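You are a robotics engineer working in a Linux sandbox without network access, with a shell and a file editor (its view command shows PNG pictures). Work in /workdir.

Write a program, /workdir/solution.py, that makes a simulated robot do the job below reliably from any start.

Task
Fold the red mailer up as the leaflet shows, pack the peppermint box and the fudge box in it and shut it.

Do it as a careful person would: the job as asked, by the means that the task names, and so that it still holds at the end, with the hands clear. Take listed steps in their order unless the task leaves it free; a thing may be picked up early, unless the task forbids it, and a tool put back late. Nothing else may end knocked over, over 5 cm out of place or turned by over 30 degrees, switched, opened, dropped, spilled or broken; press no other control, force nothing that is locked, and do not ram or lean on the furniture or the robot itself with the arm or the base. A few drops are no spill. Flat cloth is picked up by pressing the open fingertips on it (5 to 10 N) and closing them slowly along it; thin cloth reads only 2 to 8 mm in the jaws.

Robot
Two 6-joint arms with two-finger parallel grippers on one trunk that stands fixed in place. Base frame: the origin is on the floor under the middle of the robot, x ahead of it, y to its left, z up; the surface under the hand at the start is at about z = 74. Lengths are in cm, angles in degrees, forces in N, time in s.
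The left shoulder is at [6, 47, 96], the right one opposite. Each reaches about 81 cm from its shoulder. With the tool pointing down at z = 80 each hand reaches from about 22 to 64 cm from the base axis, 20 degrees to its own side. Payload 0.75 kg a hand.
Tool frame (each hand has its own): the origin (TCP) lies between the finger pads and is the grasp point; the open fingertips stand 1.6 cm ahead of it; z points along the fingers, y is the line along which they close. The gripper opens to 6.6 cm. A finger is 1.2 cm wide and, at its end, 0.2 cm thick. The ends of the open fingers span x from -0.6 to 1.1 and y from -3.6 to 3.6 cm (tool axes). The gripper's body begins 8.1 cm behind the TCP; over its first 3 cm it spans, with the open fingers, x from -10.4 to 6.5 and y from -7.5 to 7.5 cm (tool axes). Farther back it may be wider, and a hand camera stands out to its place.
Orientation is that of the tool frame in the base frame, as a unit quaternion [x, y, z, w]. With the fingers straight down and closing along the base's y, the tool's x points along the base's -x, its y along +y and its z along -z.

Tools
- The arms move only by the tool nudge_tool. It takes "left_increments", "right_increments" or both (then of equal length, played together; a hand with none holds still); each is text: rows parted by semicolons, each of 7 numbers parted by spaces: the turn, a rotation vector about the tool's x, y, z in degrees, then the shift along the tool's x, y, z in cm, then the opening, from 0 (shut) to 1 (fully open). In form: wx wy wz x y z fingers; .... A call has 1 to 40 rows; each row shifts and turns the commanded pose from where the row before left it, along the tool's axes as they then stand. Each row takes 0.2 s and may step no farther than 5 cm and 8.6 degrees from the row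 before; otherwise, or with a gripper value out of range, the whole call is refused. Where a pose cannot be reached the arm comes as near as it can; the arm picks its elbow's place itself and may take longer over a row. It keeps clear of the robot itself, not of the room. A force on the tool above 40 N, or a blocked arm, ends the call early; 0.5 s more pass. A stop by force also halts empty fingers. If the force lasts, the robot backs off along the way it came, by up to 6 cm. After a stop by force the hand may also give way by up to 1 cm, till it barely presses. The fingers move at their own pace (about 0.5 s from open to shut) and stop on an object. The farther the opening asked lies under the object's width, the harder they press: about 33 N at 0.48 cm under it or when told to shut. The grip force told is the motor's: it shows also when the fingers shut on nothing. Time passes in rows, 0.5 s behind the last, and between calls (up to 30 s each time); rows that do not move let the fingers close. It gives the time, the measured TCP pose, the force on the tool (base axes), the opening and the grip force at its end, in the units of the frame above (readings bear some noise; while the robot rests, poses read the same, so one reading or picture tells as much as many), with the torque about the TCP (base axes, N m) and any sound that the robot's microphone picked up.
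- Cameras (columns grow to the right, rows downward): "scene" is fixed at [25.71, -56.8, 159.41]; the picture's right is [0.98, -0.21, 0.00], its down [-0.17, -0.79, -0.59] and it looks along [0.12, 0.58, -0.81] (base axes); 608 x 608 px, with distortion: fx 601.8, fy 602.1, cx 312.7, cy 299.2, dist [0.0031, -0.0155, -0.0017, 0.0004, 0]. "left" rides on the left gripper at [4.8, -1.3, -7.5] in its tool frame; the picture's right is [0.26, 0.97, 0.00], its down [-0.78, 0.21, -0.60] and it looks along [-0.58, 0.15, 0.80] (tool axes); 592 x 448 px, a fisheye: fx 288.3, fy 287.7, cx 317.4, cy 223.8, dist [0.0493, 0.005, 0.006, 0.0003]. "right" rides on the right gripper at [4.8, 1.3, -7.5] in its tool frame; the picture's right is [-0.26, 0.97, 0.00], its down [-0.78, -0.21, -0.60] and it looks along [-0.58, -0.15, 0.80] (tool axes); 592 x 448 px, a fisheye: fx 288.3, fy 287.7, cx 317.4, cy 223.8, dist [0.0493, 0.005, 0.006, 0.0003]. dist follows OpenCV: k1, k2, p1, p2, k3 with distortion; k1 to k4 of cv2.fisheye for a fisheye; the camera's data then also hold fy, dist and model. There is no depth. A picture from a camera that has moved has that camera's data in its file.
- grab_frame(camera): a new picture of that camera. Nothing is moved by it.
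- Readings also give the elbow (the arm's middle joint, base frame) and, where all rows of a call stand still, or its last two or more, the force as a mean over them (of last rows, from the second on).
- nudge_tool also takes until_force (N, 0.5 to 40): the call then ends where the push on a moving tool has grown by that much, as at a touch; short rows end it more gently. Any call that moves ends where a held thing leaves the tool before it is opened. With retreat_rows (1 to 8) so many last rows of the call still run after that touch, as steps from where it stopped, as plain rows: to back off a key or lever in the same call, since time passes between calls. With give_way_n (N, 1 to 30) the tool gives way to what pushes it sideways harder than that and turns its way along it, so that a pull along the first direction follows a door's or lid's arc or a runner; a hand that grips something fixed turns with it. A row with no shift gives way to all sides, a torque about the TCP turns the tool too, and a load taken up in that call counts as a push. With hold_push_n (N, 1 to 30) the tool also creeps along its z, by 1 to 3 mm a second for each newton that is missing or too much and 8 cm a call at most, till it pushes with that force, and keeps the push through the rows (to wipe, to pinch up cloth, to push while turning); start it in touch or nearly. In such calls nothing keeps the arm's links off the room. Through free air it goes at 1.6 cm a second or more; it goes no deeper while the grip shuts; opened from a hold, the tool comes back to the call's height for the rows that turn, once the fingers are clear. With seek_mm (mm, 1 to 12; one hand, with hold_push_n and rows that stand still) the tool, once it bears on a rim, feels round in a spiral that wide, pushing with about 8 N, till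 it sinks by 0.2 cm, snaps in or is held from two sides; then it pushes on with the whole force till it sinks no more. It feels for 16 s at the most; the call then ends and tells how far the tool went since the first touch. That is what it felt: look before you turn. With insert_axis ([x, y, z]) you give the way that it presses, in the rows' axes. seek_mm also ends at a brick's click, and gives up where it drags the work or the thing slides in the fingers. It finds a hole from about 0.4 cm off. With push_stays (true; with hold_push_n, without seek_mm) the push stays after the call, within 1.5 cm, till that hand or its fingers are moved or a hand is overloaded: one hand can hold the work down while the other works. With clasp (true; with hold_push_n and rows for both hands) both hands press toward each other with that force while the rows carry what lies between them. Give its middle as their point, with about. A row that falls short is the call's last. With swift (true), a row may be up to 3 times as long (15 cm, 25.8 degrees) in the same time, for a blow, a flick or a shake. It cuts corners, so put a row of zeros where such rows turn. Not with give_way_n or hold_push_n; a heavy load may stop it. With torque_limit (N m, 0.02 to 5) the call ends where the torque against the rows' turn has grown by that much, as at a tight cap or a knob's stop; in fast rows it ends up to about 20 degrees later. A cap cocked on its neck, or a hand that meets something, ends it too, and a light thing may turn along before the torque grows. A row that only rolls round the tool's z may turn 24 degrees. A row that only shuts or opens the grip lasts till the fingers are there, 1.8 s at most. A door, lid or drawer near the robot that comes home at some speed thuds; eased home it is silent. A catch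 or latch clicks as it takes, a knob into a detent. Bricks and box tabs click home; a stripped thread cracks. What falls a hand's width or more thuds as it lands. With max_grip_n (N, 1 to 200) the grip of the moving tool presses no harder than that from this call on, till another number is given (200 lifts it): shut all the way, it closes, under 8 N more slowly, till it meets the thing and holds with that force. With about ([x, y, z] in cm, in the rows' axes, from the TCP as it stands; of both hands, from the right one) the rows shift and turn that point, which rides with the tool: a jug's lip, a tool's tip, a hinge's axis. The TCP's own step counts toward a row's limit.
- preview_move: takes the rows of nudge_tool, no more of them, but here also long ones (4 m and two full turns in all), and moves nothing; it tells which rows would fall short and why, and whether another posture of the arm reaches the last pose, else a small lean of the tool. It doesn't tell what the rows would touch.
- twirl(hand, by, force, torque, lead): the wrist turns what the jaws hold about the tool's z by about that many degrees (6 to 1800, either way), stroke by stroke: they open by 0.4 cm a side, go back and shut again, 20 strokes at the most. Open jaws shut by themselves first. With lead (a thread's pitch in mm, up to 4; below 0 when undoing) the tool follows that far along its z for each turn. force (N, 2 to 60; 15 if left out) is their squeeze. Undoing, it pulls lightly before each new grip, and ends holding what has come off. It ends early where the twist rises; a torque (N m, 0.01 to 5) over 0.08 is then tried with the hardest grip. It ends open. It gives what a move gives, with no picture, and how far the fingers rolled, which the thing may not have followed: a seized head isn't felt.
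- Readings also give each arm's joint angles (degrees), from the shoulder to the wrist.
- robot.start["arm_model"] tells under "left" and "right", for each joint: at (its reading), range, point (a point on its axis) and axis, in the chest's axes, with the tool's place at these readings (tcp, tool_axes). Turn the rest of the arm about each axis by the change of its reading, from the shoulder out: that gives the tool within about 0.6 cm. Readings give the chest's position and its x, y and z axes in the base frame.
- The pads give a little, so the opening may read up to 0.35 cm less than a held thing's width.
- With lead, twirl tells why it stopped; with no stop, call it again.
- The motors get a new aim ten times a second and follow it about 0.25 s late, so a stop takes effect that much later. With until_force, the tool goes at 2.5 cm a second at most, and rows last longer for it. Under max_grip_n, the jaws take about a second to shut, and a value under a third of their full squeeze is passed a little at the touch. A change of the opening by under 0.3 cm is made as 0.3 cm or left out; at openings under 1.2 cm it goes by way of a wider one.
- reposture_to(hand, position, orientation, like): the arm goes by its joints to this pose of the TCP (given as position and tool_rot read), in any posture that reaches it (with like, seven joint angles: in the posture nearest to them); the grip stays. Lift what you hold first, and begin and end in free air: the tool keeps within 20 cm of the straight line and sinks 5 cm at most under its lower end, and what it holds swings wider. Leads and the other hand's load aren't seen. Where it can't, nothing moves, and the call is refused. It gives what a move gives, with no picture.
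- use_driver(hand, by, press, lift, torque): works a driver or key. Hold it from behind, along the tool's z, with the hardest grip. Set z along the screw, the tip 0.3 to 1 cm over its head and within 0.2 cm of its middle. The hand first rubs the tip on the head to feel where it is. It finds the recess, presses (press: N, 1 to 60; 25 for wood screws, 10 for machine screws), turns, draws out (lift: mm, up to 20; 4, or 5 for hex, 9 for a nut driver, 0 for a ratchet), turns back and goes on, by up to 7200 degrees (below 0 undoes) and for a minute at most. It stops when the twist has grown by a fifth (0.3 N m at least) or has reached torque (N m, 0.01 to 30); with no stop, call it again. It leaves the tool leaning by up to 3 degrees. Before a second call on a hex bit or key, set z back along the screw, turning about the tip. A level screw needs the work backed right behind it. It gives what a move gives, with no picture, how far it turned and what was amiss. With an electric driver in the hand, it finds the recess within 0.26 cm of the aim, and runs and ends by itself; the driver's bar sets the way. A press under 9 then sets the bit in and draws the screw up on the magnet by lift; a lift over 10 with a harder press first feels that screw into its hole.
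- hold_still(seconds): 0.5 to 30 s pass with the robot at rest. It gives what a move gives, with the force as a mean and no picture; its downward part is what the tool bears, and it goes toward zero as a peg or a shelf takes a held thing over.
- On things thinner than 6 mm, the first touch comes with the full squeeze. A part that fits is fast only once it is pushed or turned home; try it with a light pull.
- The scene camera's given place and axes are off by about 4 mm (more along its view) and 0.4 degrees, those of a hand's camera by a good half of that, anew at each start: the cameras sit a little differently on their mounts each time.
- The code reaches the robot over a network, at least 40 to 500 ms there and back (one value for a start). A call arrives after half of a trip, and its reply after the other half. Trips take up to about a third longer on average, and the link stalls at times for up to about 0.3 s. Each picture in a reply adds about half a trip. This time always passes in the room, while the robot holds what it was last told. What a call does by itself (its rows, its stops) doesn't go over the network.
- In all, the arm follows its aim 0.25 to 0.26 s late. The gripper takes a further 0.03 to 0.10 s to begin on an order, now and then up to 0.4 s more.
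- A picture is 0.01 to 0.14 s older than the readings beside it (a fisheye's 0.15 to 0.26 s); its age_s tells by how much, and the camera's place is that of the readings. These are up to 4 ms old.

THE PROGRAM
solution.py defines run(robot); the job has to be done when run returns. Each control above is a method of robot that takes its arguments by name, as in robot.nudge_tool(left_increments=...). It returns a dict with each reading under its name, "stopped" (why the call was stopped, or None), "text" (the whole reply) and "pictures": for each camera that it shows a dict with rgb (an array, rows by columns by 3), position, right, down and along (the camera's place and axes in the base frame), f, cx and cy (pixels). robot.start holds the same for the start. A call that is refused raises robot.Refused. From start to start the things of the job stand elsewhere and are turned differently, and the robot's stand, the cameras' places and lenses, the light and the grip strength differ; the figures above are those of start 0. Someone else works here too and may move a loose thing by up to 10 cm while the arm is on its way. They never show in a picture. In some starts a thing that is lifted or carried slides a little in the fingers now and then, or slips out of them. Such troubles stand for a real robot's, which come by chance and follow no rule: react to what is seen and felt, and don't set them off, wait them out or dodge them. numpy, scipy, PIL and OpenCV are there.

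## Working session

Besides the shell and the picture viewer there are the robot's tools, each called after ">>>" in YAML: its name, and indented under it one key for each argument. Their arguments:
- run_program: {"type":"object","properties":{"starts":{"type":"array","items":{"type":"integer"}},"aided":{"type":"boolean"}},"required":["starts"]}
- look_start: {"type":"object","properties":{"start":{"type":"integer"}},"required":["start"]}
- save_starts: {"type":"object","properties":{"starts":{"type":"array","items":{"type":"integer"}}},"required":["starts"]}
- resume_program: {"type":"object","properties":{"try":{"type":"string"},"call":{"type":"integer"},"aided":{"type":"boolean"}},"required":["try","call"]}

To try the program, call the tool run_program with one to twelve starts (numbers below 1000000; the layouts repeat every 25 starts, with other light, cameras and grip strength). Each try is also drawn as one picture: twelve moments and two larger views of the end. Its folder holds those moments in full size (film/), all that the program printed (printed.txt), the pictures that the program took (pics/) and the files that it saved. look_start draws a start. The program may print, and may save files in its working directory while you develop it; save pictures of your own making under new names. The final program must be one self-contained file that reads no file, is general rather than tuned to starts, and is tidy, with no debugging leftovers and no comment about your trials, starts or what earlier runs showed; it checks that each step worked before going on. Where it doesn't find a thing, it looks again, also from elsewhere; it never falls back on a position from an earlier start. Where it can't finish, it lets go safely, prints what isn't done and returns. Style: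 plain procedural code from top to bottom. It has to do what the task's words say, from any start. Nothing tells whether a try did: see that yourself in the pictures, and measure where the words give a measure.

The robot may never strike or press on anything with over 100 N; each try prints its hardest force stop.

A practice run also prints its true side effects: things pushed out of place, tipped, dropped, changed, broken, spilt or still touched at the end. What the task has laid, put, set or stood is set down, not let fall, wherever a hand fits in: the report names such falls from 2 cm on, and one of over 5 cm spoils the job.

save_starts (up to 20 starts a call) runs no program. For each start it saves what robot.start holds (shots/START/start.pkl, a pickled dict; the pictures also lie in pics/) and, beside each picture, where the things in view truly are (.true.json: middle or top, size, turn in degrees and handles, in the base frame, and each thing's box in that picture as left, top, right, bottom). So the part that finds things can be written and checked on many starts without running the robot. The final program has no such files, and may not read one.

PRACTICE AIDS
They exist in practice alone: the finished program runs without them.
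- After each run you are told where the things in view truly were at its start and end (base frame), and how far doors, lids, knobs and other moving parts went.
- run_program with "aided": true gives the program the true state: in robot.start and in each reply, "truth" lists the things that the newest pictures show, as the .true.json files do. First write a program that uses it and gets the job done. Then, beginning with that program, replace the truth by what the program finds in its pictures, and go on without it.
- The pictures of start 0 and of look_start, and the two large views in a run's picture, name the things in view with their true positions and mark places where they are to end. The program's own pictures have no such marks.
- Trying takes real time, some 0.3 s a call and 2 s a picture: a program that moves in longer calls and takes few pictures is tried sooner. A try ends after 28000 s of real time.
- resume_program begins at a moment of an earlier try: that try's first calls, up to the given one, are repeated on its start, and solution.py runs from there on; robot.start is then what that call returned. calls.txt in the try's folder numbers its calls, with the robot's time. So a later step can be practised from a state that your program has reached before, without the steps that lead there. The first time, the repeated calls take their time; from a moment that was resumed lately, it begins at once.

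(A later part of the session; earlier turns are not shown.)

```bash
cd /workdir && cat src/g_shut.py src/h_run.py src/dev.py; cat sm.sh lg.sh mk.sh
```

```text
# ---------------------------------------------------------------- the flap and the wings
def push_front_wall(hand):
    """Pushes the front wall upright, so that it will bear on the flap."""
    s = SIDE[hand]
    before = stance((-8, s * 3.5, 4.5), leaning(hand, 25, 0, 90), 0.75, -s)
    move(hand, shifted(before, [-0.5, s * 4, 8]), before)
    settle(hand, tries=1)
    move(hand, shifted(before, [2.1, 0, 0]), step=0.3)
    state('front pushed')
    move(hand, before, shifted(before, [0, s * 4, 8]))
    S['fold']['front'] = 90


def flap_grip(hand, angle):
    """The stance that pinches the tuck flap from the side."""
    s = SIDE[hand]
    R = tool((-np.sin(25 * RAD), -s * np.cos(25 * RAD), 0), (0, 0, s))
    return riding('flap', stance((26, s * 6.4, CARD / 2), R), flap=angle, lid=0)


def overfold_flap(hand):
    start = S['fold']['flap']
    if not pinch(hand, flap_grip(hand, start), 1):
        return False
    move(hand, *[flap_grip(hand, angle) for angle in np.linspace(start, 142, 25)[1:]], step=0.5)
    state('turned')
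    wait(15)
    held = pinches(hand, 1)
    move(hand, *[flap_grip(hand, angle) for angle in np.linspace(142, 80, 9)[1:]], step=0.5)
    return held


def fold_flap(hand):
    """While the other hand holds the mailer: squares the front wall, and bends the flap till it stays bent."""
    take_wall(other(hand))
    push_front_wall(hand)
    move(hand, stance((-2, SIDE[hand] * 20, 20), leaning(hand, 40), 1))
    for attempt in range(4):
        move(hand, drawn_back(flap_grip(hand, S['fold']['flap']), 9, 1))
        check(hand, ('lid', 'flap'), angles_of('flap', 0, 20, 40, 60, 78))
        if S['fold']['flap'] > 65:
            return
        if tried(overfold_flap, hand):
            S['fold']['flap'] = 78
        back_off(hand, 8, 0.6)
    raise Trouble('the flap does not fold')


def on_lid(hand, v):
    return on_panel('lid', (17.4, SIDE[hand] * v, CARD / 2))


def wing_sweep(hand):
    lid = on_lid(hand, 0)
    return [stance(lid + [u, SIDE[hand] * v, 0], leaning(hand, 58, 0, 90), 0.9, SIDE[hand])
            for u, v in ((2.9, 12.8), (0.2, 12.8), (-2.5, 12.2), (-4, 10), (-4.1, 7.5), (-3.2, 5.6))]


def hold_lid(hand):
    grip = stance(on_lid(hand, 6.8), leaning(hand, 58, 0, 90))
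    for attempt in range(3):
        move(hand, shifted(drawn_back(grip, 13, 1), [-3, 0, 0]), drawn_back(grip, 11, 0.8))
        if tried(pinch, hand, grip, 1):
            return
        note('RETRY lid')
        back_off(hand, 11)
        locate([hand], BESIDE, ('lid', 'flap'))
    raise Trouble('the lid cannot be taken')


def clamp_wing(hand):
    s, path = SIDE[hand], wing_sweep(hand)
    for attempt in range(3):
        move(hand, shifted(path[2], [0, s * 9, 4]), shifted(path[0], [0, s * 6, 3]))
        settle(hand)
        if tried(sweep_and_clamp, hand, path, on_lid(hand, 5.2) - [0.25, 0, 0]):
            return
        note('RETRY wing')
        back_off(hand, 10)
    raise Trouble('the %s wing does not fold' % hand)


def leave_wing(hand):
    move(hand, *wing_sweep(hand)[:2:-1], step=0.6)
    move(hand, shifted(aimed(hand), [0, SIDE[hand] * 8, 4]))
    S['fold'][hand + ' wing'] = 100


def fold_wings(hand):
    """Each wing is folded while the other hand steadies the lid."""
    helper = other(hand)
    back_off(helper, 8)
    move(helper, shifted(aimed(helper), [0, SIDE[helper] * 8, 2]))
    hold_lid(helper)
    clamp_wing(hand)
    back_off(helper, 10, 0.9)
    clamp_wing(helper)
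    leave_wing(hand)
    leave_wing(helper)


# ---------------------------------------------------------------- shutting
SHUTTING_PLACE = A([37.6, 0, 0])


def ridge_grip(hand, lid, flap=112, gap=3.5, press=0):
    """The stance with the front fingertip on the flap and the rear one behind the lid, either side of their crease."""
    R = ry(-max(lid - 25, -15) * RAD) @ leaning(hand, 25, 0, -90)
    point = on_panel('flap', (26.2, SIDE[hand] * 1.5, -0.1), lid=lid, flap=flap)
    return stance(point, R, gap / (2 * JAW), -SIDE[hand], -press * UP)


def tuck_in(hand):
    """Squeezes lid and flap together at their crease, swings the flap in behind the front wall and lets it go."""
    s, lid = SIDE[hand], max(S['fold']['lid'], 0)
    first = ridge_grip(hand, lid, S['fold']['flap'], 5.6)
    move(hand, shifted(first, [-4, s * 3, 6]), shifted(first, 3 * UP))
    move(hand, first, ridge_grip(hand, lid + 2, 95, 5), ridge_grip(hand, lid + 6, 105, 4.4, 2), step=0.5)
    move(hand, ridge_grip(hand, lid + 10, 110, 3.9, 3), step=0.3)
    swing = [shifted(ridge_grip(hand, angle), 0, -4 * UP, 0) for angle in np.linspace(lid + 10, 69, 17)]
    move(hand, swing[0], squeeze=10)
    state('squeezed')
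    if not (1.8 < width(hand) < 4.2 and move(hand, *swing[1:], step=0.4)):
        return False
    state('swung')
    point, R = where(hand)[:2]
    rear = point + s * width(hand) / 2 * R[:, 1]
    S['arm'][hand]['opening'] = width(hand) / (2 * JAW)

    def rear_finger(z, lean, opening, push):
        return stance([*rear[:2], z], ry(-lean * RAD) @ leaning(hand, 25, 0, -90), opening, s, -push * UP)
    move(hand, *[rear_finger(rear[2], *key, 2) for key in ((34, 0.58), (22, 0.7), (10, 0.8))], step=0.3, squeeze=200)
    state('opened')
    move(hand, rear_finger(6.7, 10, 0.8, 2), rear_finger(6.5, 10, 0.8, 8), step=0.2)
    state('pressed')
    wait(5)
    lift_off(hand, by=8)


def press_lid(hand):
    """Presses a nearly shut lid home."""
    st = stance((-3.5, 0, 6.6), leaning(hand, 20))
    move(hand, shifted(st, 7 * UP))
    move(hand, shifted(st, 2.5 * UP))
    move(hand, st, step=0.25)
    move(hand, pressing(hand, 10), step=0.05)
    wait(5)
    lift_off(hand, by=8)


def shut(hand):
    """Tucks the flap in and presses the lid down, until the lid is seen to stay shut."""
    helper = other(hand)
    fetch(hand, BESIDE, SHUTTING_PLACE, 1)
    ajar = [{'lid': lid, 'flap': 78 if lid < 60 else 90} for lid in (*range(0, 60, 6), *range(63, 91, 3))]
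    for attempt in range(6):
        locate([helper], BESIDE, ('lid',), ajar)
        state('lid seen %.0f' % S['fold']['lid'])
        if S['fold']['lid'] > 86:
            return
        if not tried(tuck_in if S['fold']['lid'] < 58 else press_lid, hand):
            withdraw(hand)
        move(hand, viewing(hand, -4, 18, 18, 30))
    raise Trouble('the lid does not stay shut')


# ---------------------------------------------------------------- the job
STEPS = (('finding the mailer', survey),
         ('making room', clear_room),
         ('laying the blank out', lay_out),
         ('folding the left back ear', fold_back_ear, 'left'),
         ('folding the right back ear', fold_back_ear, 'right'),
         ('raising the front wall', fold_front_wall),
         ('raising the back wall', stand_back_wall, 'left'),
         ('locking the right side wall', fold_side, 'right'),
         ('folding the left front ear', hand_over, 'right'),
         ('locking the left side wall', fold_side, 'left'),
         ('setting the mailer out', set_out_for_packing, 'right'),
         ('packing the peppermint box', pack, 'peppermint box', CARD),
         ('packing the fudge box', pack, 'fudge box', CARD + SWEETS['peppermint box'][0][2]),
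         ('folding the flap', fold_flap, 'left'),
         ('folding the wings', fold_wings, 'left'),
         ('shutting the lid', shut, 'left'))


def let_go():
    """Sets down a box that is still held, lets go of the mailer and takes the hands clear."""
    for hand in HANDS:
        for name in SWEETS:
            if aimed(hand)[2] == 0 and holds(hand, name):
                tried(take_back, hand, name)
    withdraw(*HANDS)
    tried(stand_by, *HANDS)


def run(robot):
    set_up(robot)
    for number, (_, step, *args) in enumerate(STEPS):
        try:
            step(*args)
        except (Trouble, robot.Refused) as trouble:
            let_go()
            print('Stopped: %s. Not done: %s.' % (trouble, ', '.join(left[0] for left in STEPS[number:])))
            return
    tried(stand_by, *HANDS)
    print('The mailer is folded, packed and shut.')
import os, pickle, glob, time
SH={'red mailer front wall':'F','red mailer back wall':'B','red mailer lid':'L','red mailer tuck flap':'T'}
for s_,a_ in(('left','l'),('right','r')):
    for n_,b_ in (('front ear','fe'),('back ear','be'),('outer wall','o'),('wall top','t'),('inner wall','i'),('lid wing','w')): SH[f'red mailer {s_} {n_}']=a_+b_
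np.set_printoptions(precision=2,suppress=True,linewidth=200)
def note(*a):
    with open('log.txt','a') as f: print(*a,file=f)
def note_heard(reply):
    if reply.get('heard'): note('HEARD',S['robot'].n,reply['heard'])
def state(tag,hands=HANDS,grab=True):
    s=''
    if grab: heed(S['robot'].grab_frame(camera='scene'))
    for t in sorted(S['reading'].get('truth',[]),key=lambda t:SH.get(t['name'],'')):
        if t['name']=='red mailer':
            p=S['axes'].T@(A(t['centre'])-S['origin']); s=f"M({p[0]:.1f},{p[1]:.1f},{p[2]:.1f},y{t['yaw']+90-mailer_place()[2]/RAD:.0f},t{t['tilt']:.0f}) "+s
        elif t['name'].endswith(' box') and S.get('boxes',1):
            p=S['axes'].T@(A(t['centre'])-S['origin'])
            if S.get('boxes',1)==1: s+=f"{t['name'][0]}({t['centre'][0]},{t['centre'][1]},{p[2]:.1f},y{t['yaw']:.0f},t{t['tilt']:.0f}) "
            else: s+=f"{t['name'][0]}({p[0]:.1f},{p[1]:.1f},{p[2]:.1f},y{t['yaw']-mailer_place()[2]/RAD:.0f},t{t['tilt']:.0f}) "
        elif t['name'] in SH and abs(t['now'])>0.9 and not (S.get('quiet') and SH[t['name']][-1] in 'eoti'): s+=f"{SH[t['name']]}={t['now']:.0f} "
    for h in hands:
        p=where(h)[0]; e=p-aimed(h)[0]; f=S['axes'].T@A(S['reading'][h+'_wrist_force'])
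        s+=f"|{h[0]} {p[0]:.1f},{p[1]:.1f},{p[2]:.1f} e{e[0]:.1f},{e[1]:.1f},{e[2]:.1f} f{np.linalg.norm(f):.0f} "
        if S['arm'][h]['opening']<0.05 and S['reading'][h+'_width']>0.05 or abs(S['arm'][h]['opening']*6.6-S['reading'][h+'_width'])>.2: s+=f"w{S['reading'][h+'_width']:.2f} "
    note(tag,s)
class Counter:
    def __init__(self,robot,n): self.r=robot; self.n=n; self.start=robot.start; self.Refused=robot.Refused
    def __getattr__(self,k):
        def f(**kw):
            self.n+=1; return getattr(self.r,k)(**kw)
        return f
NAMES='survey sweets layout ear1 ear2 front back side1 ear4 side2 setout pack1 pack2 flap wings shut'.split()
def run(robot):
    first=0
    if robot.start['clock']>0:
        t0=robot.start['clock']; me=os.getcwd().split('_')[-1]; best=None
        for f in sorted(glob.glob('/workdir/runs/*_%s/ck_*.pkl'%me))[::-1]:
            dt=abs(float(f.split('ck_')[1][:-4])-t0)
            if dt>4: continue
            c=pickle.load(open(f,'rb')); dp=sum(np.linalg.norm(A(c['S']['reading'][h+'_position'])-robot.start[h+'_position']) for h in HANDS)
            if dp<2 and (best is None or dp+0.2*dt<best[0]-1e-6): best=(dp+0.2*dt,f,c)
        if best is None: raise SystemExit('no checkpoint')
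        d=best[2]; note('from',best[1][14:],'%.2f'%best[0]); d['S']['reading'].update({k:v for k,v in robot.start.items() if k!='pictures'})
        S.update(d['S']); S['robot']=Counter(robot,d['n']); S['bad']=0; first=NAMES.index(d['name'])+1
    else: set_up(Counter(robot,0))
    for name,(_,step,*args) in list(zip(NAMES,STEPS))[first:]:
        S['boxes']={'sweets':1,'pack1':2,'pack2':2,'shut':2}.get(name,0); S['quiet']=NAMES.index(name)>10
        try: step(*args)
        except Trouble as e:
            note('TROUBLE',name,e); state('at trouble'); let_go(); return
        look('scene'); wait(0.5); S['reading'].pop('pictures',None)
        pickle.dump(dict(S={k:v for k,v in S.items() if k!='robot'},n=S['robot'].n,name=name),open('ck_%.1f.pkl'%S['reading']['clock'],'wb'))
        state('== %s done, call %d, t=%.0f'%(name,S['robot'].n,S['reading']['clock']),grab=False)
        bad=judge(name)
        if bad:
            note('BAD',name,bad); S['bad']=S.get('bad',0)+1
            if S['bad']>=3: return
        if name==STOP: return
    stand_by(*HANDS)
STOP=None
WANT={'ear1':dict(lbe=(84,110)),'ear2':dict(rbe=(84,110)),'front':dict(F=(82,96)),'back':dict(B=(85,90.5),rfe=(84,112)),
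 'side1':dict(rt=(76,99),ri=(80,104)),'ear4':dict(lfe=(84,112),lbe=(84,112)),'side2':dict(lt=(76,99),li=(80,104)),
 'flap':dict(T=(62,92),F=(87,92)),'wings':dict(lw=(90,106),rw=(90,106)),'shut':dict(L=(86,94),T=(84,96))}
def judge(name):
    T={SH.get(t['name'],t['name']):t.get('now',t) for t in S['reading'].get('truth',[])}; out=''
    for k,(a,b) in WANT.get(name,{}).items():
        if k in T and not a<=T[k]<=b: out+=f'{k}={T[k]:.0f} '
    if 'red mailer' in T and name not in('sweets','setout'):
        t=T['red mailer']; p=S['axes'].T@(A(t['centre'])-S['origin']); y=t['yaw']+90-mailer_place()[2]/RAD
        if np.hypot(*p[:2])>1.8 or abs(y)>6 or t['tilt']>6: out+='M(%.1f,%.1f,y%.0f,t%.0f) '%(*p[:2],y,t['tilt'])
    return out

MY={'front':'F','back':'B','lid':'L','flap':'T'}
for s_,a_ in(('left','l'),('right','r')):
    for n_,b_ in (('front ear','fe'),('back ear','be'),('outer','o'),('top','t'),('inner','i'),('wing','w')): MY[f'{s_} {n_}']=a_+b_
def belief(tag):
    tf=true_fold(); m=[t for t in S['reading'].get('truth',[]) if t['name']=='red mailer']
    e=''
    if m: p=S['axes'].T@(A(m[0]['centre'])-S['origin']); e='M(%.1f,%.1f,y%.0f)'%(*p[:2],m[0]['yaw']+90-mailer_place()[2]/RAD)
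    note(tag,np.round(mailer_place()/[1,1,RAD],1),e,' '.join(f'{MY[k]}={v:.0f}/{tf.get(k,np.nan):.0f}' for k,v in S['fold'].items() if k in MY and (k in('front','back','lid','flap') and abs(v)>0.9 or abs(v-tf.get(k,v))>12)))
def true_fold():
    inv={v:k for k,v in MY.items()}
    return {inv[SH[t['name']]]:t['now'] for t in S['reading'].get('truth',[]) if t['name'] in SH}
def overlay(view,name=None):
    im=np.ascontiguousarray(view['rgb'][...,::-1]); p,R=camera_at_mailer(view)
    for q in pixels(view,(rim_points(S['fold'])[0]-p)@R):
        if np.all(np.abs(q)<2000): cv2.circle(im,(int(round(q[0])),int(round(q[1]))),0,(0,255,255),-1)
    for q in (view['edges'][1] if 'edges' in view else []): cv2.circle(im,(int(round(q[0])),int(round(q[1]))),1,(255,80,0),-1)
    if name: cv2.imwrite(name,im)
    return im
def keep(tag,views):
    pickle.dump(dict(S={k:v for k,v in S.items() if k!='robot'},views=[{k:v for k,v in w.items() if k not in('red','light','votes')} for w in views]),open('v_%s_%.0f.pkl'%(tag.replace(' ','_'),S['reading']['clock']),'wb'))
STD=set(['heard','clock','stopped','text','pictures','truth','chest position','chest axes'])
def note_call(reply,rows):
    odd={k:v for k,v in reply.items() if k not in STD and not any(k.startswith(h+'_') or k.startswith(h+' joints allow') for h in HANDS)}
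    with open('calls_log.txt','a') as f:
        print(S['robot'].n,'%.0f'%reply['clock'],{h[0]:len(r) for h,r in rows.items()},*[np.round((joints_for(h,*S['arm'][h]['sent'])-read_joints(h))/RAD,1) for h in HANDS],odd or '',file=f)
    if odd: note('ODD',S['robot'].n,odd)
#!/bin/bash
# summary of the last run: per start the last stage and anything flagged
cd /workdir; n=${1:-$(ls runs | tail -1 | cut -c1-3)}; for d in runs/${n}_*; do echo "# ${d#runs/} $(grep '^==' $d/log.txt | tail -1 | cut -d' ' -f2,5,6) $(tail -1 $d/printed.txt | cut -c1-120)"; grep -E '^(BAD|TROUBLE|ODD|RETRY|posture)' $d/log.txt | sed -E "s/; the commanded pose is now the measured one//; s/the held thing left the tool/LEFT/; s/the force on the tool passed its limit at/FORCE/" | cut -c1-130 | head -${2:-8}; done
#!/bin/bash
cd /workdir; n=$(ls runs | tail -1 | cut -c1-3); for d in runs/${n}_*; do echo "# $d"; cat $d/log.txt; done
#!/bin/bash
cd /workdir; cat src/[a-z]_*.py src/dev.py $1 > solution.py; python3 -c "import solution"
```

```bash
cd /workdir && cat src/c_see.py src/d_survey.py
```

```text
# ---------------------------------------------------------------- the mailer's shape
CARD = 0.3
FLOOR, EAR, SIDE_WALL, WING = 5.65, 9.49, 9.82, 8.7


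def both_halves(points):
    return points + [(u, -v) for u, v in points[::-1]]


def panel_table():
    """For each panel of the flat blank: its parent, a point of its crease, its outward direction, its outline."""
    table = {'floor': (None, (FLOOR, 0), (-1, 0), both_halves([(-FLOOR, SIDE_WALL), (FLOOR, SIDE_WALL)])),
             'front': ('floor', (-FLOOR, 0), (-1, 0), both_halves([(-11.97, 9.7), (-FLOOR, 9.7)])),
             'back': ('floor', (FLOOR, 0), (1, 0), both_halves([(FLOOR, 9.7), (11.96, 9.7)])),
             'lid': ('back', (11.96, 0), (1, 0), both_halves([(11.96, 8.9), (23, 8.9)])),
             'flap': ('lid', (23, 0), (1, 0),
                      both_halves([(23, 8.36), (26.75, 8.35), (27.56, 7.99), (28.48, 7.18), (28.8, 6.37)]))}
    ear = [(5.95, EAR), (5.95, 14.4), (6.3, 14.87), (10.17, 14.87), (11.57, 12.45), (11.76, 9.81), (11.76, EAR)]
    wing = [(12.1, WING), (12.34, 9.82), (12.95, 11), (13.94, 12.2), (16.82, 14.25), (20.44, 14.23), (22.41, WING)]
    for hand, s in SIDE.items():
        for name, parent, crease, outline in (
                ('front ear', 'front', EAR, [(-u, v) for u, v in ear]), ('back ear', 'back', EAR, ear),
                ('wing', 'lid', WING, wing),
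                ('outer', 'floor', SIDE_WALL, [(-5.84, SIDE_WALL), (-5.81, 16.13), (5.81, 16.13), (5.84, SIDE_WALL)]),
                ('top', hand + ' outer', 16.13, [(-5.42, 16.13), (-5.4, 16.8), (5.4, 16.8), (5.42, 16.13)]),
                ('inner', hand + ' top', 16.8, [(-5.38, 16.8), (-5.12, 23.07), (5.12, 23.07), (5.38, 16.8)])):
            table[hand + ' ' + name] = parent, (0, s * crease), (0, s), [(u, s * v) for u, v in outline]
    return table


def rim_of(outline):
    """Points round a panel's two faces, and the rim's direction at each."""
    points, ways = [], []
    for a, b in zip(A(outline), np.roll(outline, -1, 0)):
        n = int(np.linalg.norm(b - a) / 0.5) + 1
        points += [a + (b - a) * i / n for i in range(n)]
        ways += [unit(b - a) * (0 < i < n and n > 2) for i in range(n)]
    return (A([[*p, z] for z in (0, CARD) for p in points]), A([[*w, 0] for z in (0, CARD) for w in ways]))


PANELS = panel_table()
RIMS = {name: rim_of(PANELS[name][3]) for name in PANELS}


def panel_frames(fold):
    """Turn and shift of each panel from its place in the flat blank, for crease angles in degrees."""
    frames = {None: (np.eye(3), np.zeros(3))}
    for name, (parent, crease, outward, _) in PANELS.items():
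        R0, t0 = frames[parent]
        R, pivot = turned(A([outward[1], -outward[0], 0]) * fold.get(name, 0) * RAD), A([*crease, CARD / 2])
        frames[name] = R0 @ R, t0 + R0 @ (pivot - R @ pivot)
    return frames


def on_panel(name, point, **changed):
    """Where a point of the flat blank is, with the creases as known or as changed."""
    R, t = panel_frames({**S['fold'], **changed})[name]
    return R @ A(point, float) + t


def riding(name, st, **changed):
    """A stance given on the flat blank, carried along with a panel."""
    R, t = panel_frames({**S['fold'], **changed})[name]
    return R @ st[0] + t, R @ st[1], st[2], R @ st[3]


def rim_points(fold):
    frames = panel_frames(fold)
    return (np.vstack([points @ frames[name][0].T + frames[name][1] for name, (points, _) in RIMS.items()]),
            np.vstack([ways @ frames[name][0].T for name, (_, ways) in RIMS.items()]))


def place_mailer(x, y, angle):
    S['origin'], S['axes'] = A([x, y, S['origin'][2]]), rz(angle)


def mailer_place():
    return A([*S['origin'][:2], np.arctan2(S['axes'][1, 0], S['axes'][0, 0])])


# ---------------------------------------------------------------- seeing
def pixels(cam, q):
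    """Picture places of points given in the camera's axes."""
    d = cam['dist']
    if cam['model'] == 'fisheye':
        r = np.hypot(q[..., 0], q[..., 1]) + 1e-9
        a = np.arctan2(r, q[..., 2])
        b = np.minimum(a, 1.5) ** 2
        k = a * (1 + b * (d[0] + b * (d[1] + b * (d[2] + b * d[3])))) / r
        x, y = q[..., 0] * k, q[..., 1] * k
    else:
        x, y = q[..., 0] / q[..., 2], q[..., 1] / q[..., 2]
        r2 = np.minimum(x * x + y * y, 2)
        k = 1 + d[0] * r2 + d[1] * r2 ** 2 + d[4] * r2 ** 3
        x, y = x * k + 2 * d[2] * x * y + d[3] * (r2 + 2 * x * x), y * k + d[2] * (r2 + 2 * y * y) + 2 * d[3] * x * y
    return np.stack([cam['f'] * x + cam['cx'], cam['fy'] * y + cam['cy']], -1)


def camera_pose(view):
    """Where the camera truly was, in the base frame, by the calibration so far."""
    p = A(view['position'], float)
    R = Rot.from_matrix(np.stack([view['right'], view['down'], view['along']], 1)).as_matrix()
    if view['name'] == 'scene':
        shift = S['scene_shift']
        return p + shift[:3], turned(shift[3:]) @ R
    arm = S['arm'][view['name']]
    p0, R0 = chain(view['name'], view['q'])[:2]
    p1, R1 = chain(view['name'], view['q'] + arm['offset'])[:2]
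    p, R = p1 + R1 @ R0.T @ (p - p0), R1 @ R0.T @ R
    return p + R @ arm['mount'][:3], R @ turned(arm['mount'][3:])


def camera_at_mailer(view):
    p, R = camera_pose(view)
    return S['axes'].T @ (p - S['origin']), S['axes'].T @ R


def prepared(picture, name):
    """The picture with maps of what is red and of what is too light to be the robot."""
    view = dict(picture, name=name, q=None if name == 'scene' else read_joints(name))
    rgb = view['rgb'].astype(np.float32)
    view['red'] = cv2.GaussianBlur((rgb[..., 0] - np.maximum(rgb[..., 1], 0.9 * rgb[..., 2])) / (rgb[..., 0] + 25),
                                   (0, 0), 0.7)
    grey, card = rgb.mean(2), view['red'] > 0.35
    view['light'] = (grey > 0.75 * (np.median(grey[card]) if card.any() else 70)).astype(np.float32)
    view['votes'] = np.where(view['red'] > 0.33, 1, -view['light'] * (view['red'] < 0.25))
    return view


def look(*names):
    """Takes a picture with each camera once the arms are at rest."""
    wait(0.5)
    return [prepared(heed(S['robot'].grab_frame(camera=name))['pictures'][name], name) for name in names]


def sample(image, uv):
    return map_coordinates(image, [uv[..., 1], uv[..., 0]], order=1, mode='constant', cval=np.nan)


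def find_blank(views):
    """Slides the flat blank's shape over a plan of what is red; returns how well it fits."""
    cell = 0.5
    X, Y = np.meshgrid(np.arange(-10, 90, cell), np.arange(-60, 60, cell), indexing='ij')
    table = np.stack([X, Y, np.full(X.shape, S['origin'][2] + CARD)], -1)
    votes = np.zeros(X.shape, np.float32)
    for view in views:
        p, R = camera_pose(view)
        q = (table - p) @ R
        votes += (q[..., 2] > 1) * np.nan_to_num(sample(view['votes'], pixels(view, q)))
    votes = np.clip(votes, -1, 1)
    best = (-np.inf,)
    for angle in np.arange(-180, 180, 3) * RAD:
        shape = np.zeros((133, 133), np.float32)
        for panel in PANELS.values():
            cv2.fillPoly(shape, [np.round((panel[3] @ rz(angle)[:2, :2].T)[:, ::-1] / cell + 66).astype(np.int32)], 1)
        shape = 2 * shape - cv2.dilate(shape, np.ones((9, 9)))
        score = cv2.matchTemplate(votes, shape, cv2.TM_CCORR) / np.abs(shape).sum()
        i, j = np.unravel_index(score.argmax(), score.shape)
        best = max(best, (score[i, j], X[i + 66, 0], Y[0, j + 66], angle))
    place_mailer(*best[1:])
    return best[0]


def drawn(view, uv):
    """The mailer's shape in the picture, from the picture places of its rim points."""
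    mask, first = np.zeros(view['red'].shape, np.uint8), 0
    for points, _ in RIMS.values():
        under, over = np.round(uv[first:first + len(points)] * 16).astype(np.int32).reshape(2, -1, 2)
        first += len(points)
        for shape in ([under], [over], [under, over]):
            cv2.fillPoly(mask, shape, 1, shift=4)
    return mask.astype(np.float32)


def red_edges(view, p, R, reach):
    """Rim points that stand against the background, where red ends near each, and the edge's normal."""
    points, ways = rim_points(S['fold'])
    uv = pixels(view, (points - p) @ R)
    mask = drawn(view, uv)
    along = pixels(view, (points + 0.05 * ways - p) @ R) - uv
    n = along[:, ::-1] * [1, -1] / (np.linalg.norm(along, axis=1)[:, None] + 1e-9)
    n *= np.sign(sample(mask, uv - 2 * n) - sample(mask, uv + 2 * n))[:, None]
    n = np.nan_to_num(n)
    chosen = np.flatnonzero((sample(mask, uv + 1.5 * n) < 0.3) & (sample(mask, uv + 5 * n) < 0.1)
                            & (sample(mask, uv - 4 * n) > 0.9))
    uv, n = uv[chosen], n[chosen]
    s = np.arange(-reach - 3, reach + 3.01, 0.5)
    lines = uv[:, None] + s[None, :, None] * n[:, None]
    red, light = sample(view['red'], lines), np.nan_to_num(sample(view['light'], lines))
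    drop = np.nan_to_num(red[:, :-8] - red[:, 8:]) * (light[:, 8:] > 0.5) * (np.nan_to_num(red[:, :-8]) > 0.3)
    i, j = np.arange(len(uv)), np.argmax(drop * (1 - 0.3 * np.abs(s[4:-4]) / (reach + 3)), 1)
    near = red[i[:, None], np.clip(j[:, None] + np.arange(-1, 10), 0, len(s) - 1)]
    share = np.clip((near - near[:, -1:]) / (near[:, :1] - near[:, -1:] + 1e-9), 0, 1)
    offset = s[j + 4] - 2.75 + 0.5 * share.sum(1)
    found = (drop[i, j] > 0.2) & np.isfinite(offset)
    return chosen[found], (uv + np.nan_to_num(offset)[:, None] * n)[found], n[found]


def edge_misses(view, p, R, points):
    chosen, uv, n = view['edges']
    return ((pixels(view, (points[chosen] - p) @ R) - uv) * n).sum(1)


def robust_fit(misses, x, spread, scale, rounds=4):
    """Gauss-Newton on misses(x), blind to misses far over scale, with x held near 0 by its spread."""
    prior = np.diag(1 / A(spread) ** 2)
    for _ in range(rounds):
        r = misses(x)
        J = np.stack([(misses(x + 1e-5 * e) - r) / 1e-5 for e in np.eye(len(x))], 1)
        w = 1 / (1 + (r / scale) ** 2) / scale ** 2
        x = x - np.linalg.solve(J.T @ (J * w[:, None]) + prior, J.T @ (w * r) + prior @ x)
    return x


def match_blank(view):
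    """Fits the camera's pose to the flat blank and keeps the edges that agree; False if too few do."""
    p, R = camera_at_mailer(view)
    points, x = rim_points(S['fold'])[0], np.zeros(6)

    def misses(x):
        return edge_misses(view, p + x[:3], turned(x[3:]) @ R, points)
    for reach in (36, 30, 20, 12, 8, 5, 3, 3):
        view['edges'] = red_edges(view, p + x[:3], turned(x[3:]) @ R, reach)
        if len(view['edges'][0]) < 30:
            return False
        x = robust_fit(misses, x, [1.5, 1.5, 1, 0.06, 0.06, 0.06], reach / 4)
    close = np.abs(misses(x)) < 0.8
    view['edges'] = [column[close] for column in view['edges']]
    return close.sum() >= 70 and close.mean() > 0.7


def calibrate(views):
    """Fits joint offsets, camera mounts and the blank's place; returns how many views then agree."""
    place, points = mailer_place(), rim_points(S['fold'])[0]

    def misses(x):
        for i, hand in enumerate(HANDS):
            S['arm'][hand].update(offset=x[12 * i:12 * i + 6], mount=x[12 * i + 6:12 * i + 12])
        S['scene_shift'] = x[24:30]
        place_mailer(*(place + x[30:]))
        return [edge_misses(view, *camera_at_mailer(view), points) for view in views]
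    arm = [0.7 * RAD] * 3 + [2 * RAD] * 3 + [0.2] * 3 + [0.2 * RAD] * 3
    spread = arm + arm + [0.6] * 3 + [0.4 * RAD] * 3 + [5, 5, 0.2]
    x = np.zeros(len(spread))
    for scale in (20, 5, 1.5):
        x = robust_fit(lambda x: np.concatenate(misses(x)), x, A(spread) / 4, scale, rounds=2)
    note('calibrated', A([np.median(np.abs(each)) for each in misses(x)]))
    return sum(np.median(np.abs(each)) < 1 for each in misses(x))


def overlap(views, fold):
    """How much red, less background, the mailer's shape covers with these crease angles."""
    points, score = rim_points(fold)[0], 0
    for view in views:
        p, R = camera_at_mailer(view)
        score += (drawn(view, pixels(view, (points - p) @ R)) * view['votes']).sum()
    return score


def scan(views, choices):
    """Of several dicts of crease angles, takes on the one that suits the pictures best."""
    S['fold'].update(max(choices, key=lambda choice: overlap(views, {**S['fold'], **choice})))


def fit_widely(views):
    """Tries the mailer's shape at places all round the known one and takes the best."""
    def score(place):
        place_mailer(*place)
        return overlap(views, S['fold'])
    shifts = np.arange(-10, 11, 2.5)
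    places = [mailer_place() + [x, y, angle * RAD] for x in shifts for y in shifts for angle in (-16, 0, 16)]
    place_mailer(*max(places, key=score))


def fit_roughly(views):
    """Shifts and turns the mailer step by step while its shape covers more red."""
    place = mailer_place()

    def score(x):
        place_mailer(*(place + x * [1, 1, 3 * RAD]))
        return overlap(views, S['fold']) - 12 * x @ x
    x = np.zeros(3)
    best = score(x)
    for size in (2, 1, 0.5, 0.25):
        for _ in range(8):
            before = best
            for change in np.vstack([np.eye(3), -np.eye(3)]) * size:
                value = score(x + change)
                if value > best:
                    best, x = value, x + change
            if best == before:
                break
    score(x)


def fit_mailer(views, creases=()):
    """Fits the mailer's place and the named creases to the pictures; returns the share of edges that agree."""
    place, fold = mailer_place(), dict(S['fold'])
    cameras = [camera_pose(view) for view in views]

    def misses(x):
        place_mailer(*(place + x[:3]))
        S['fold'].update({name: fold[name] + change / RAD for name, change in zip(creases, x[3:])})
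        points = rim_points(S['fold'])[0] @ S['axes'].T + S['origin']
        return np.concatenate([edge_misses(view, *camera, points) for view, camera in zip(views, cameras)])
    x = np.zeros(3 + len(creases))
    for reach in (24, 16, 10, 6, 4, 3):
        for view in views:
            view['edges'] = red_edges(view, *camera_at_mailer(view), reach)
        x = robust_fit(misses, x, [0.4, 0.4, 0.03] + [0.06] * len(creases), max(reach / 4, 1.2), rounds=3)
        close = np.abs(misses(x)) < 2
    return close.sum() / (len(close) + 10)


# ---------------------------------------------------------------- finding the mailer
# A viewpoint is u, v (to the hand's own side), z, and the hand's lean, swing and roll in the base frame.
OVER_BLANK, OVER_FRONT, OVER_CORNER, BESIDE = (5, 13, 14, 20), (-6, 5, 16, 12), (-6, 13, 16, 20), (-1, 17, 9, 55)
SURVEY = ((0, 13, 22, 15, 0, 0), (6, 12, 12, 25, 25, 40), (-2, 14, 9, 20, -10, 90), (2, 18, 8, 45, -25, 30),
          (9, 16, 10, 20, 0, -25), (0, 10, 11, 15, 60, 0), (1, 14, 14, 40, -30, 80))


def viewing(hand, u, v, z, *lean):
    return stance((u, SIDE[hand] * v, z), S['axes'].T @ leaning(hand, *lean), 1)


def survey_views():
    """Pictures of the flat blank from many postures of both hands."""
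    views = []
    for u, v, z, *lean in SURVEY:
        x, y = (S['origin'] + u * S['axes'][:, 0])[:2]
        if tried(move_together, {hand: [from_base((x, y + SIDE[hand] * v, z), leaning(hand, *lean), 1)]
                                 for hand in HANDS}, 3.5):
            settle(*HANDS)
            views += look(*HANDS)
    return [view for view in views + look('scene') if match_blank(view)]


def survey():
    """Finds the flat blank and calibrates the arms and cameras on its outline."""
    views = [prepared(picture, name) for name, picture in S['robot'].start['pictures'].items()]
    for x in (30, 38, 26, 34):
        if find_blank(views) > 0.45:
            views = survey_views()
            keep('survey', views)
            if len(views) >= 9 and calibrate(views) >= max(9, len(views) - 2):
                return
        note('RETRY survey', len(views))
        move_together({hand: [from_base((x, SIDE[hand] * 16, 27), DOWN, 1)] for hand in HANDS}, step=3.5)
        views = look('scene', *HANDS)
    raise Trouble('the mailer is not to be seen')


def angles_of(crease, *angles):
    return [{crease: angle} for angle in angles]


def refit(views, creases, choices):
    """Takes the best of each list of choices, then fits place and creases; False if the pictures disagree."""
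    place = mailer_place()
    for options in choices:
        scan(views, options)
    fit_roughly(views)
    for options in choices:
        scan(views, options)
    fold, agreement = dict(S['fold']), fit_mailer(views, creases)
    belief('fit %.2f' % agreement); keep('fit', views)
    if agreement > (0.75 if fold['front'] == 0 else 0.52):
        return True
    note('RETRY fit', agreement)
    place_mailer(*place)
    S['fold'] = fold
    return False


def check(hand, creases=(), *choices):
    """Brings the held mailer's place and creases up to date with what one hand sees from where it is."""
    settle(hand)
    return refit(look(hand), creases, choices)


def locate(hands, viewpoint, creases=(), *choices):
    """Looks for the loose mailer where it was; if it is not there, more widely and from higher up."""
    for attempt in range(5):
        tried(move_together, {hand: [shifted(viewing(hand, *viewpoint), 1.5 * attempt * UP)] for hand in hands}, 3.5)
        settle(*hands)
        views, before = look(*hands), mailer_place()
        if not refit(views, creases, choices):
            fit_widely(views + look('scene'))
        elif np.linalg.norm((mailer_place() - before)[:2]) < 4:
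            return views
    raise Trouble('the mailer is not to be seen')
```

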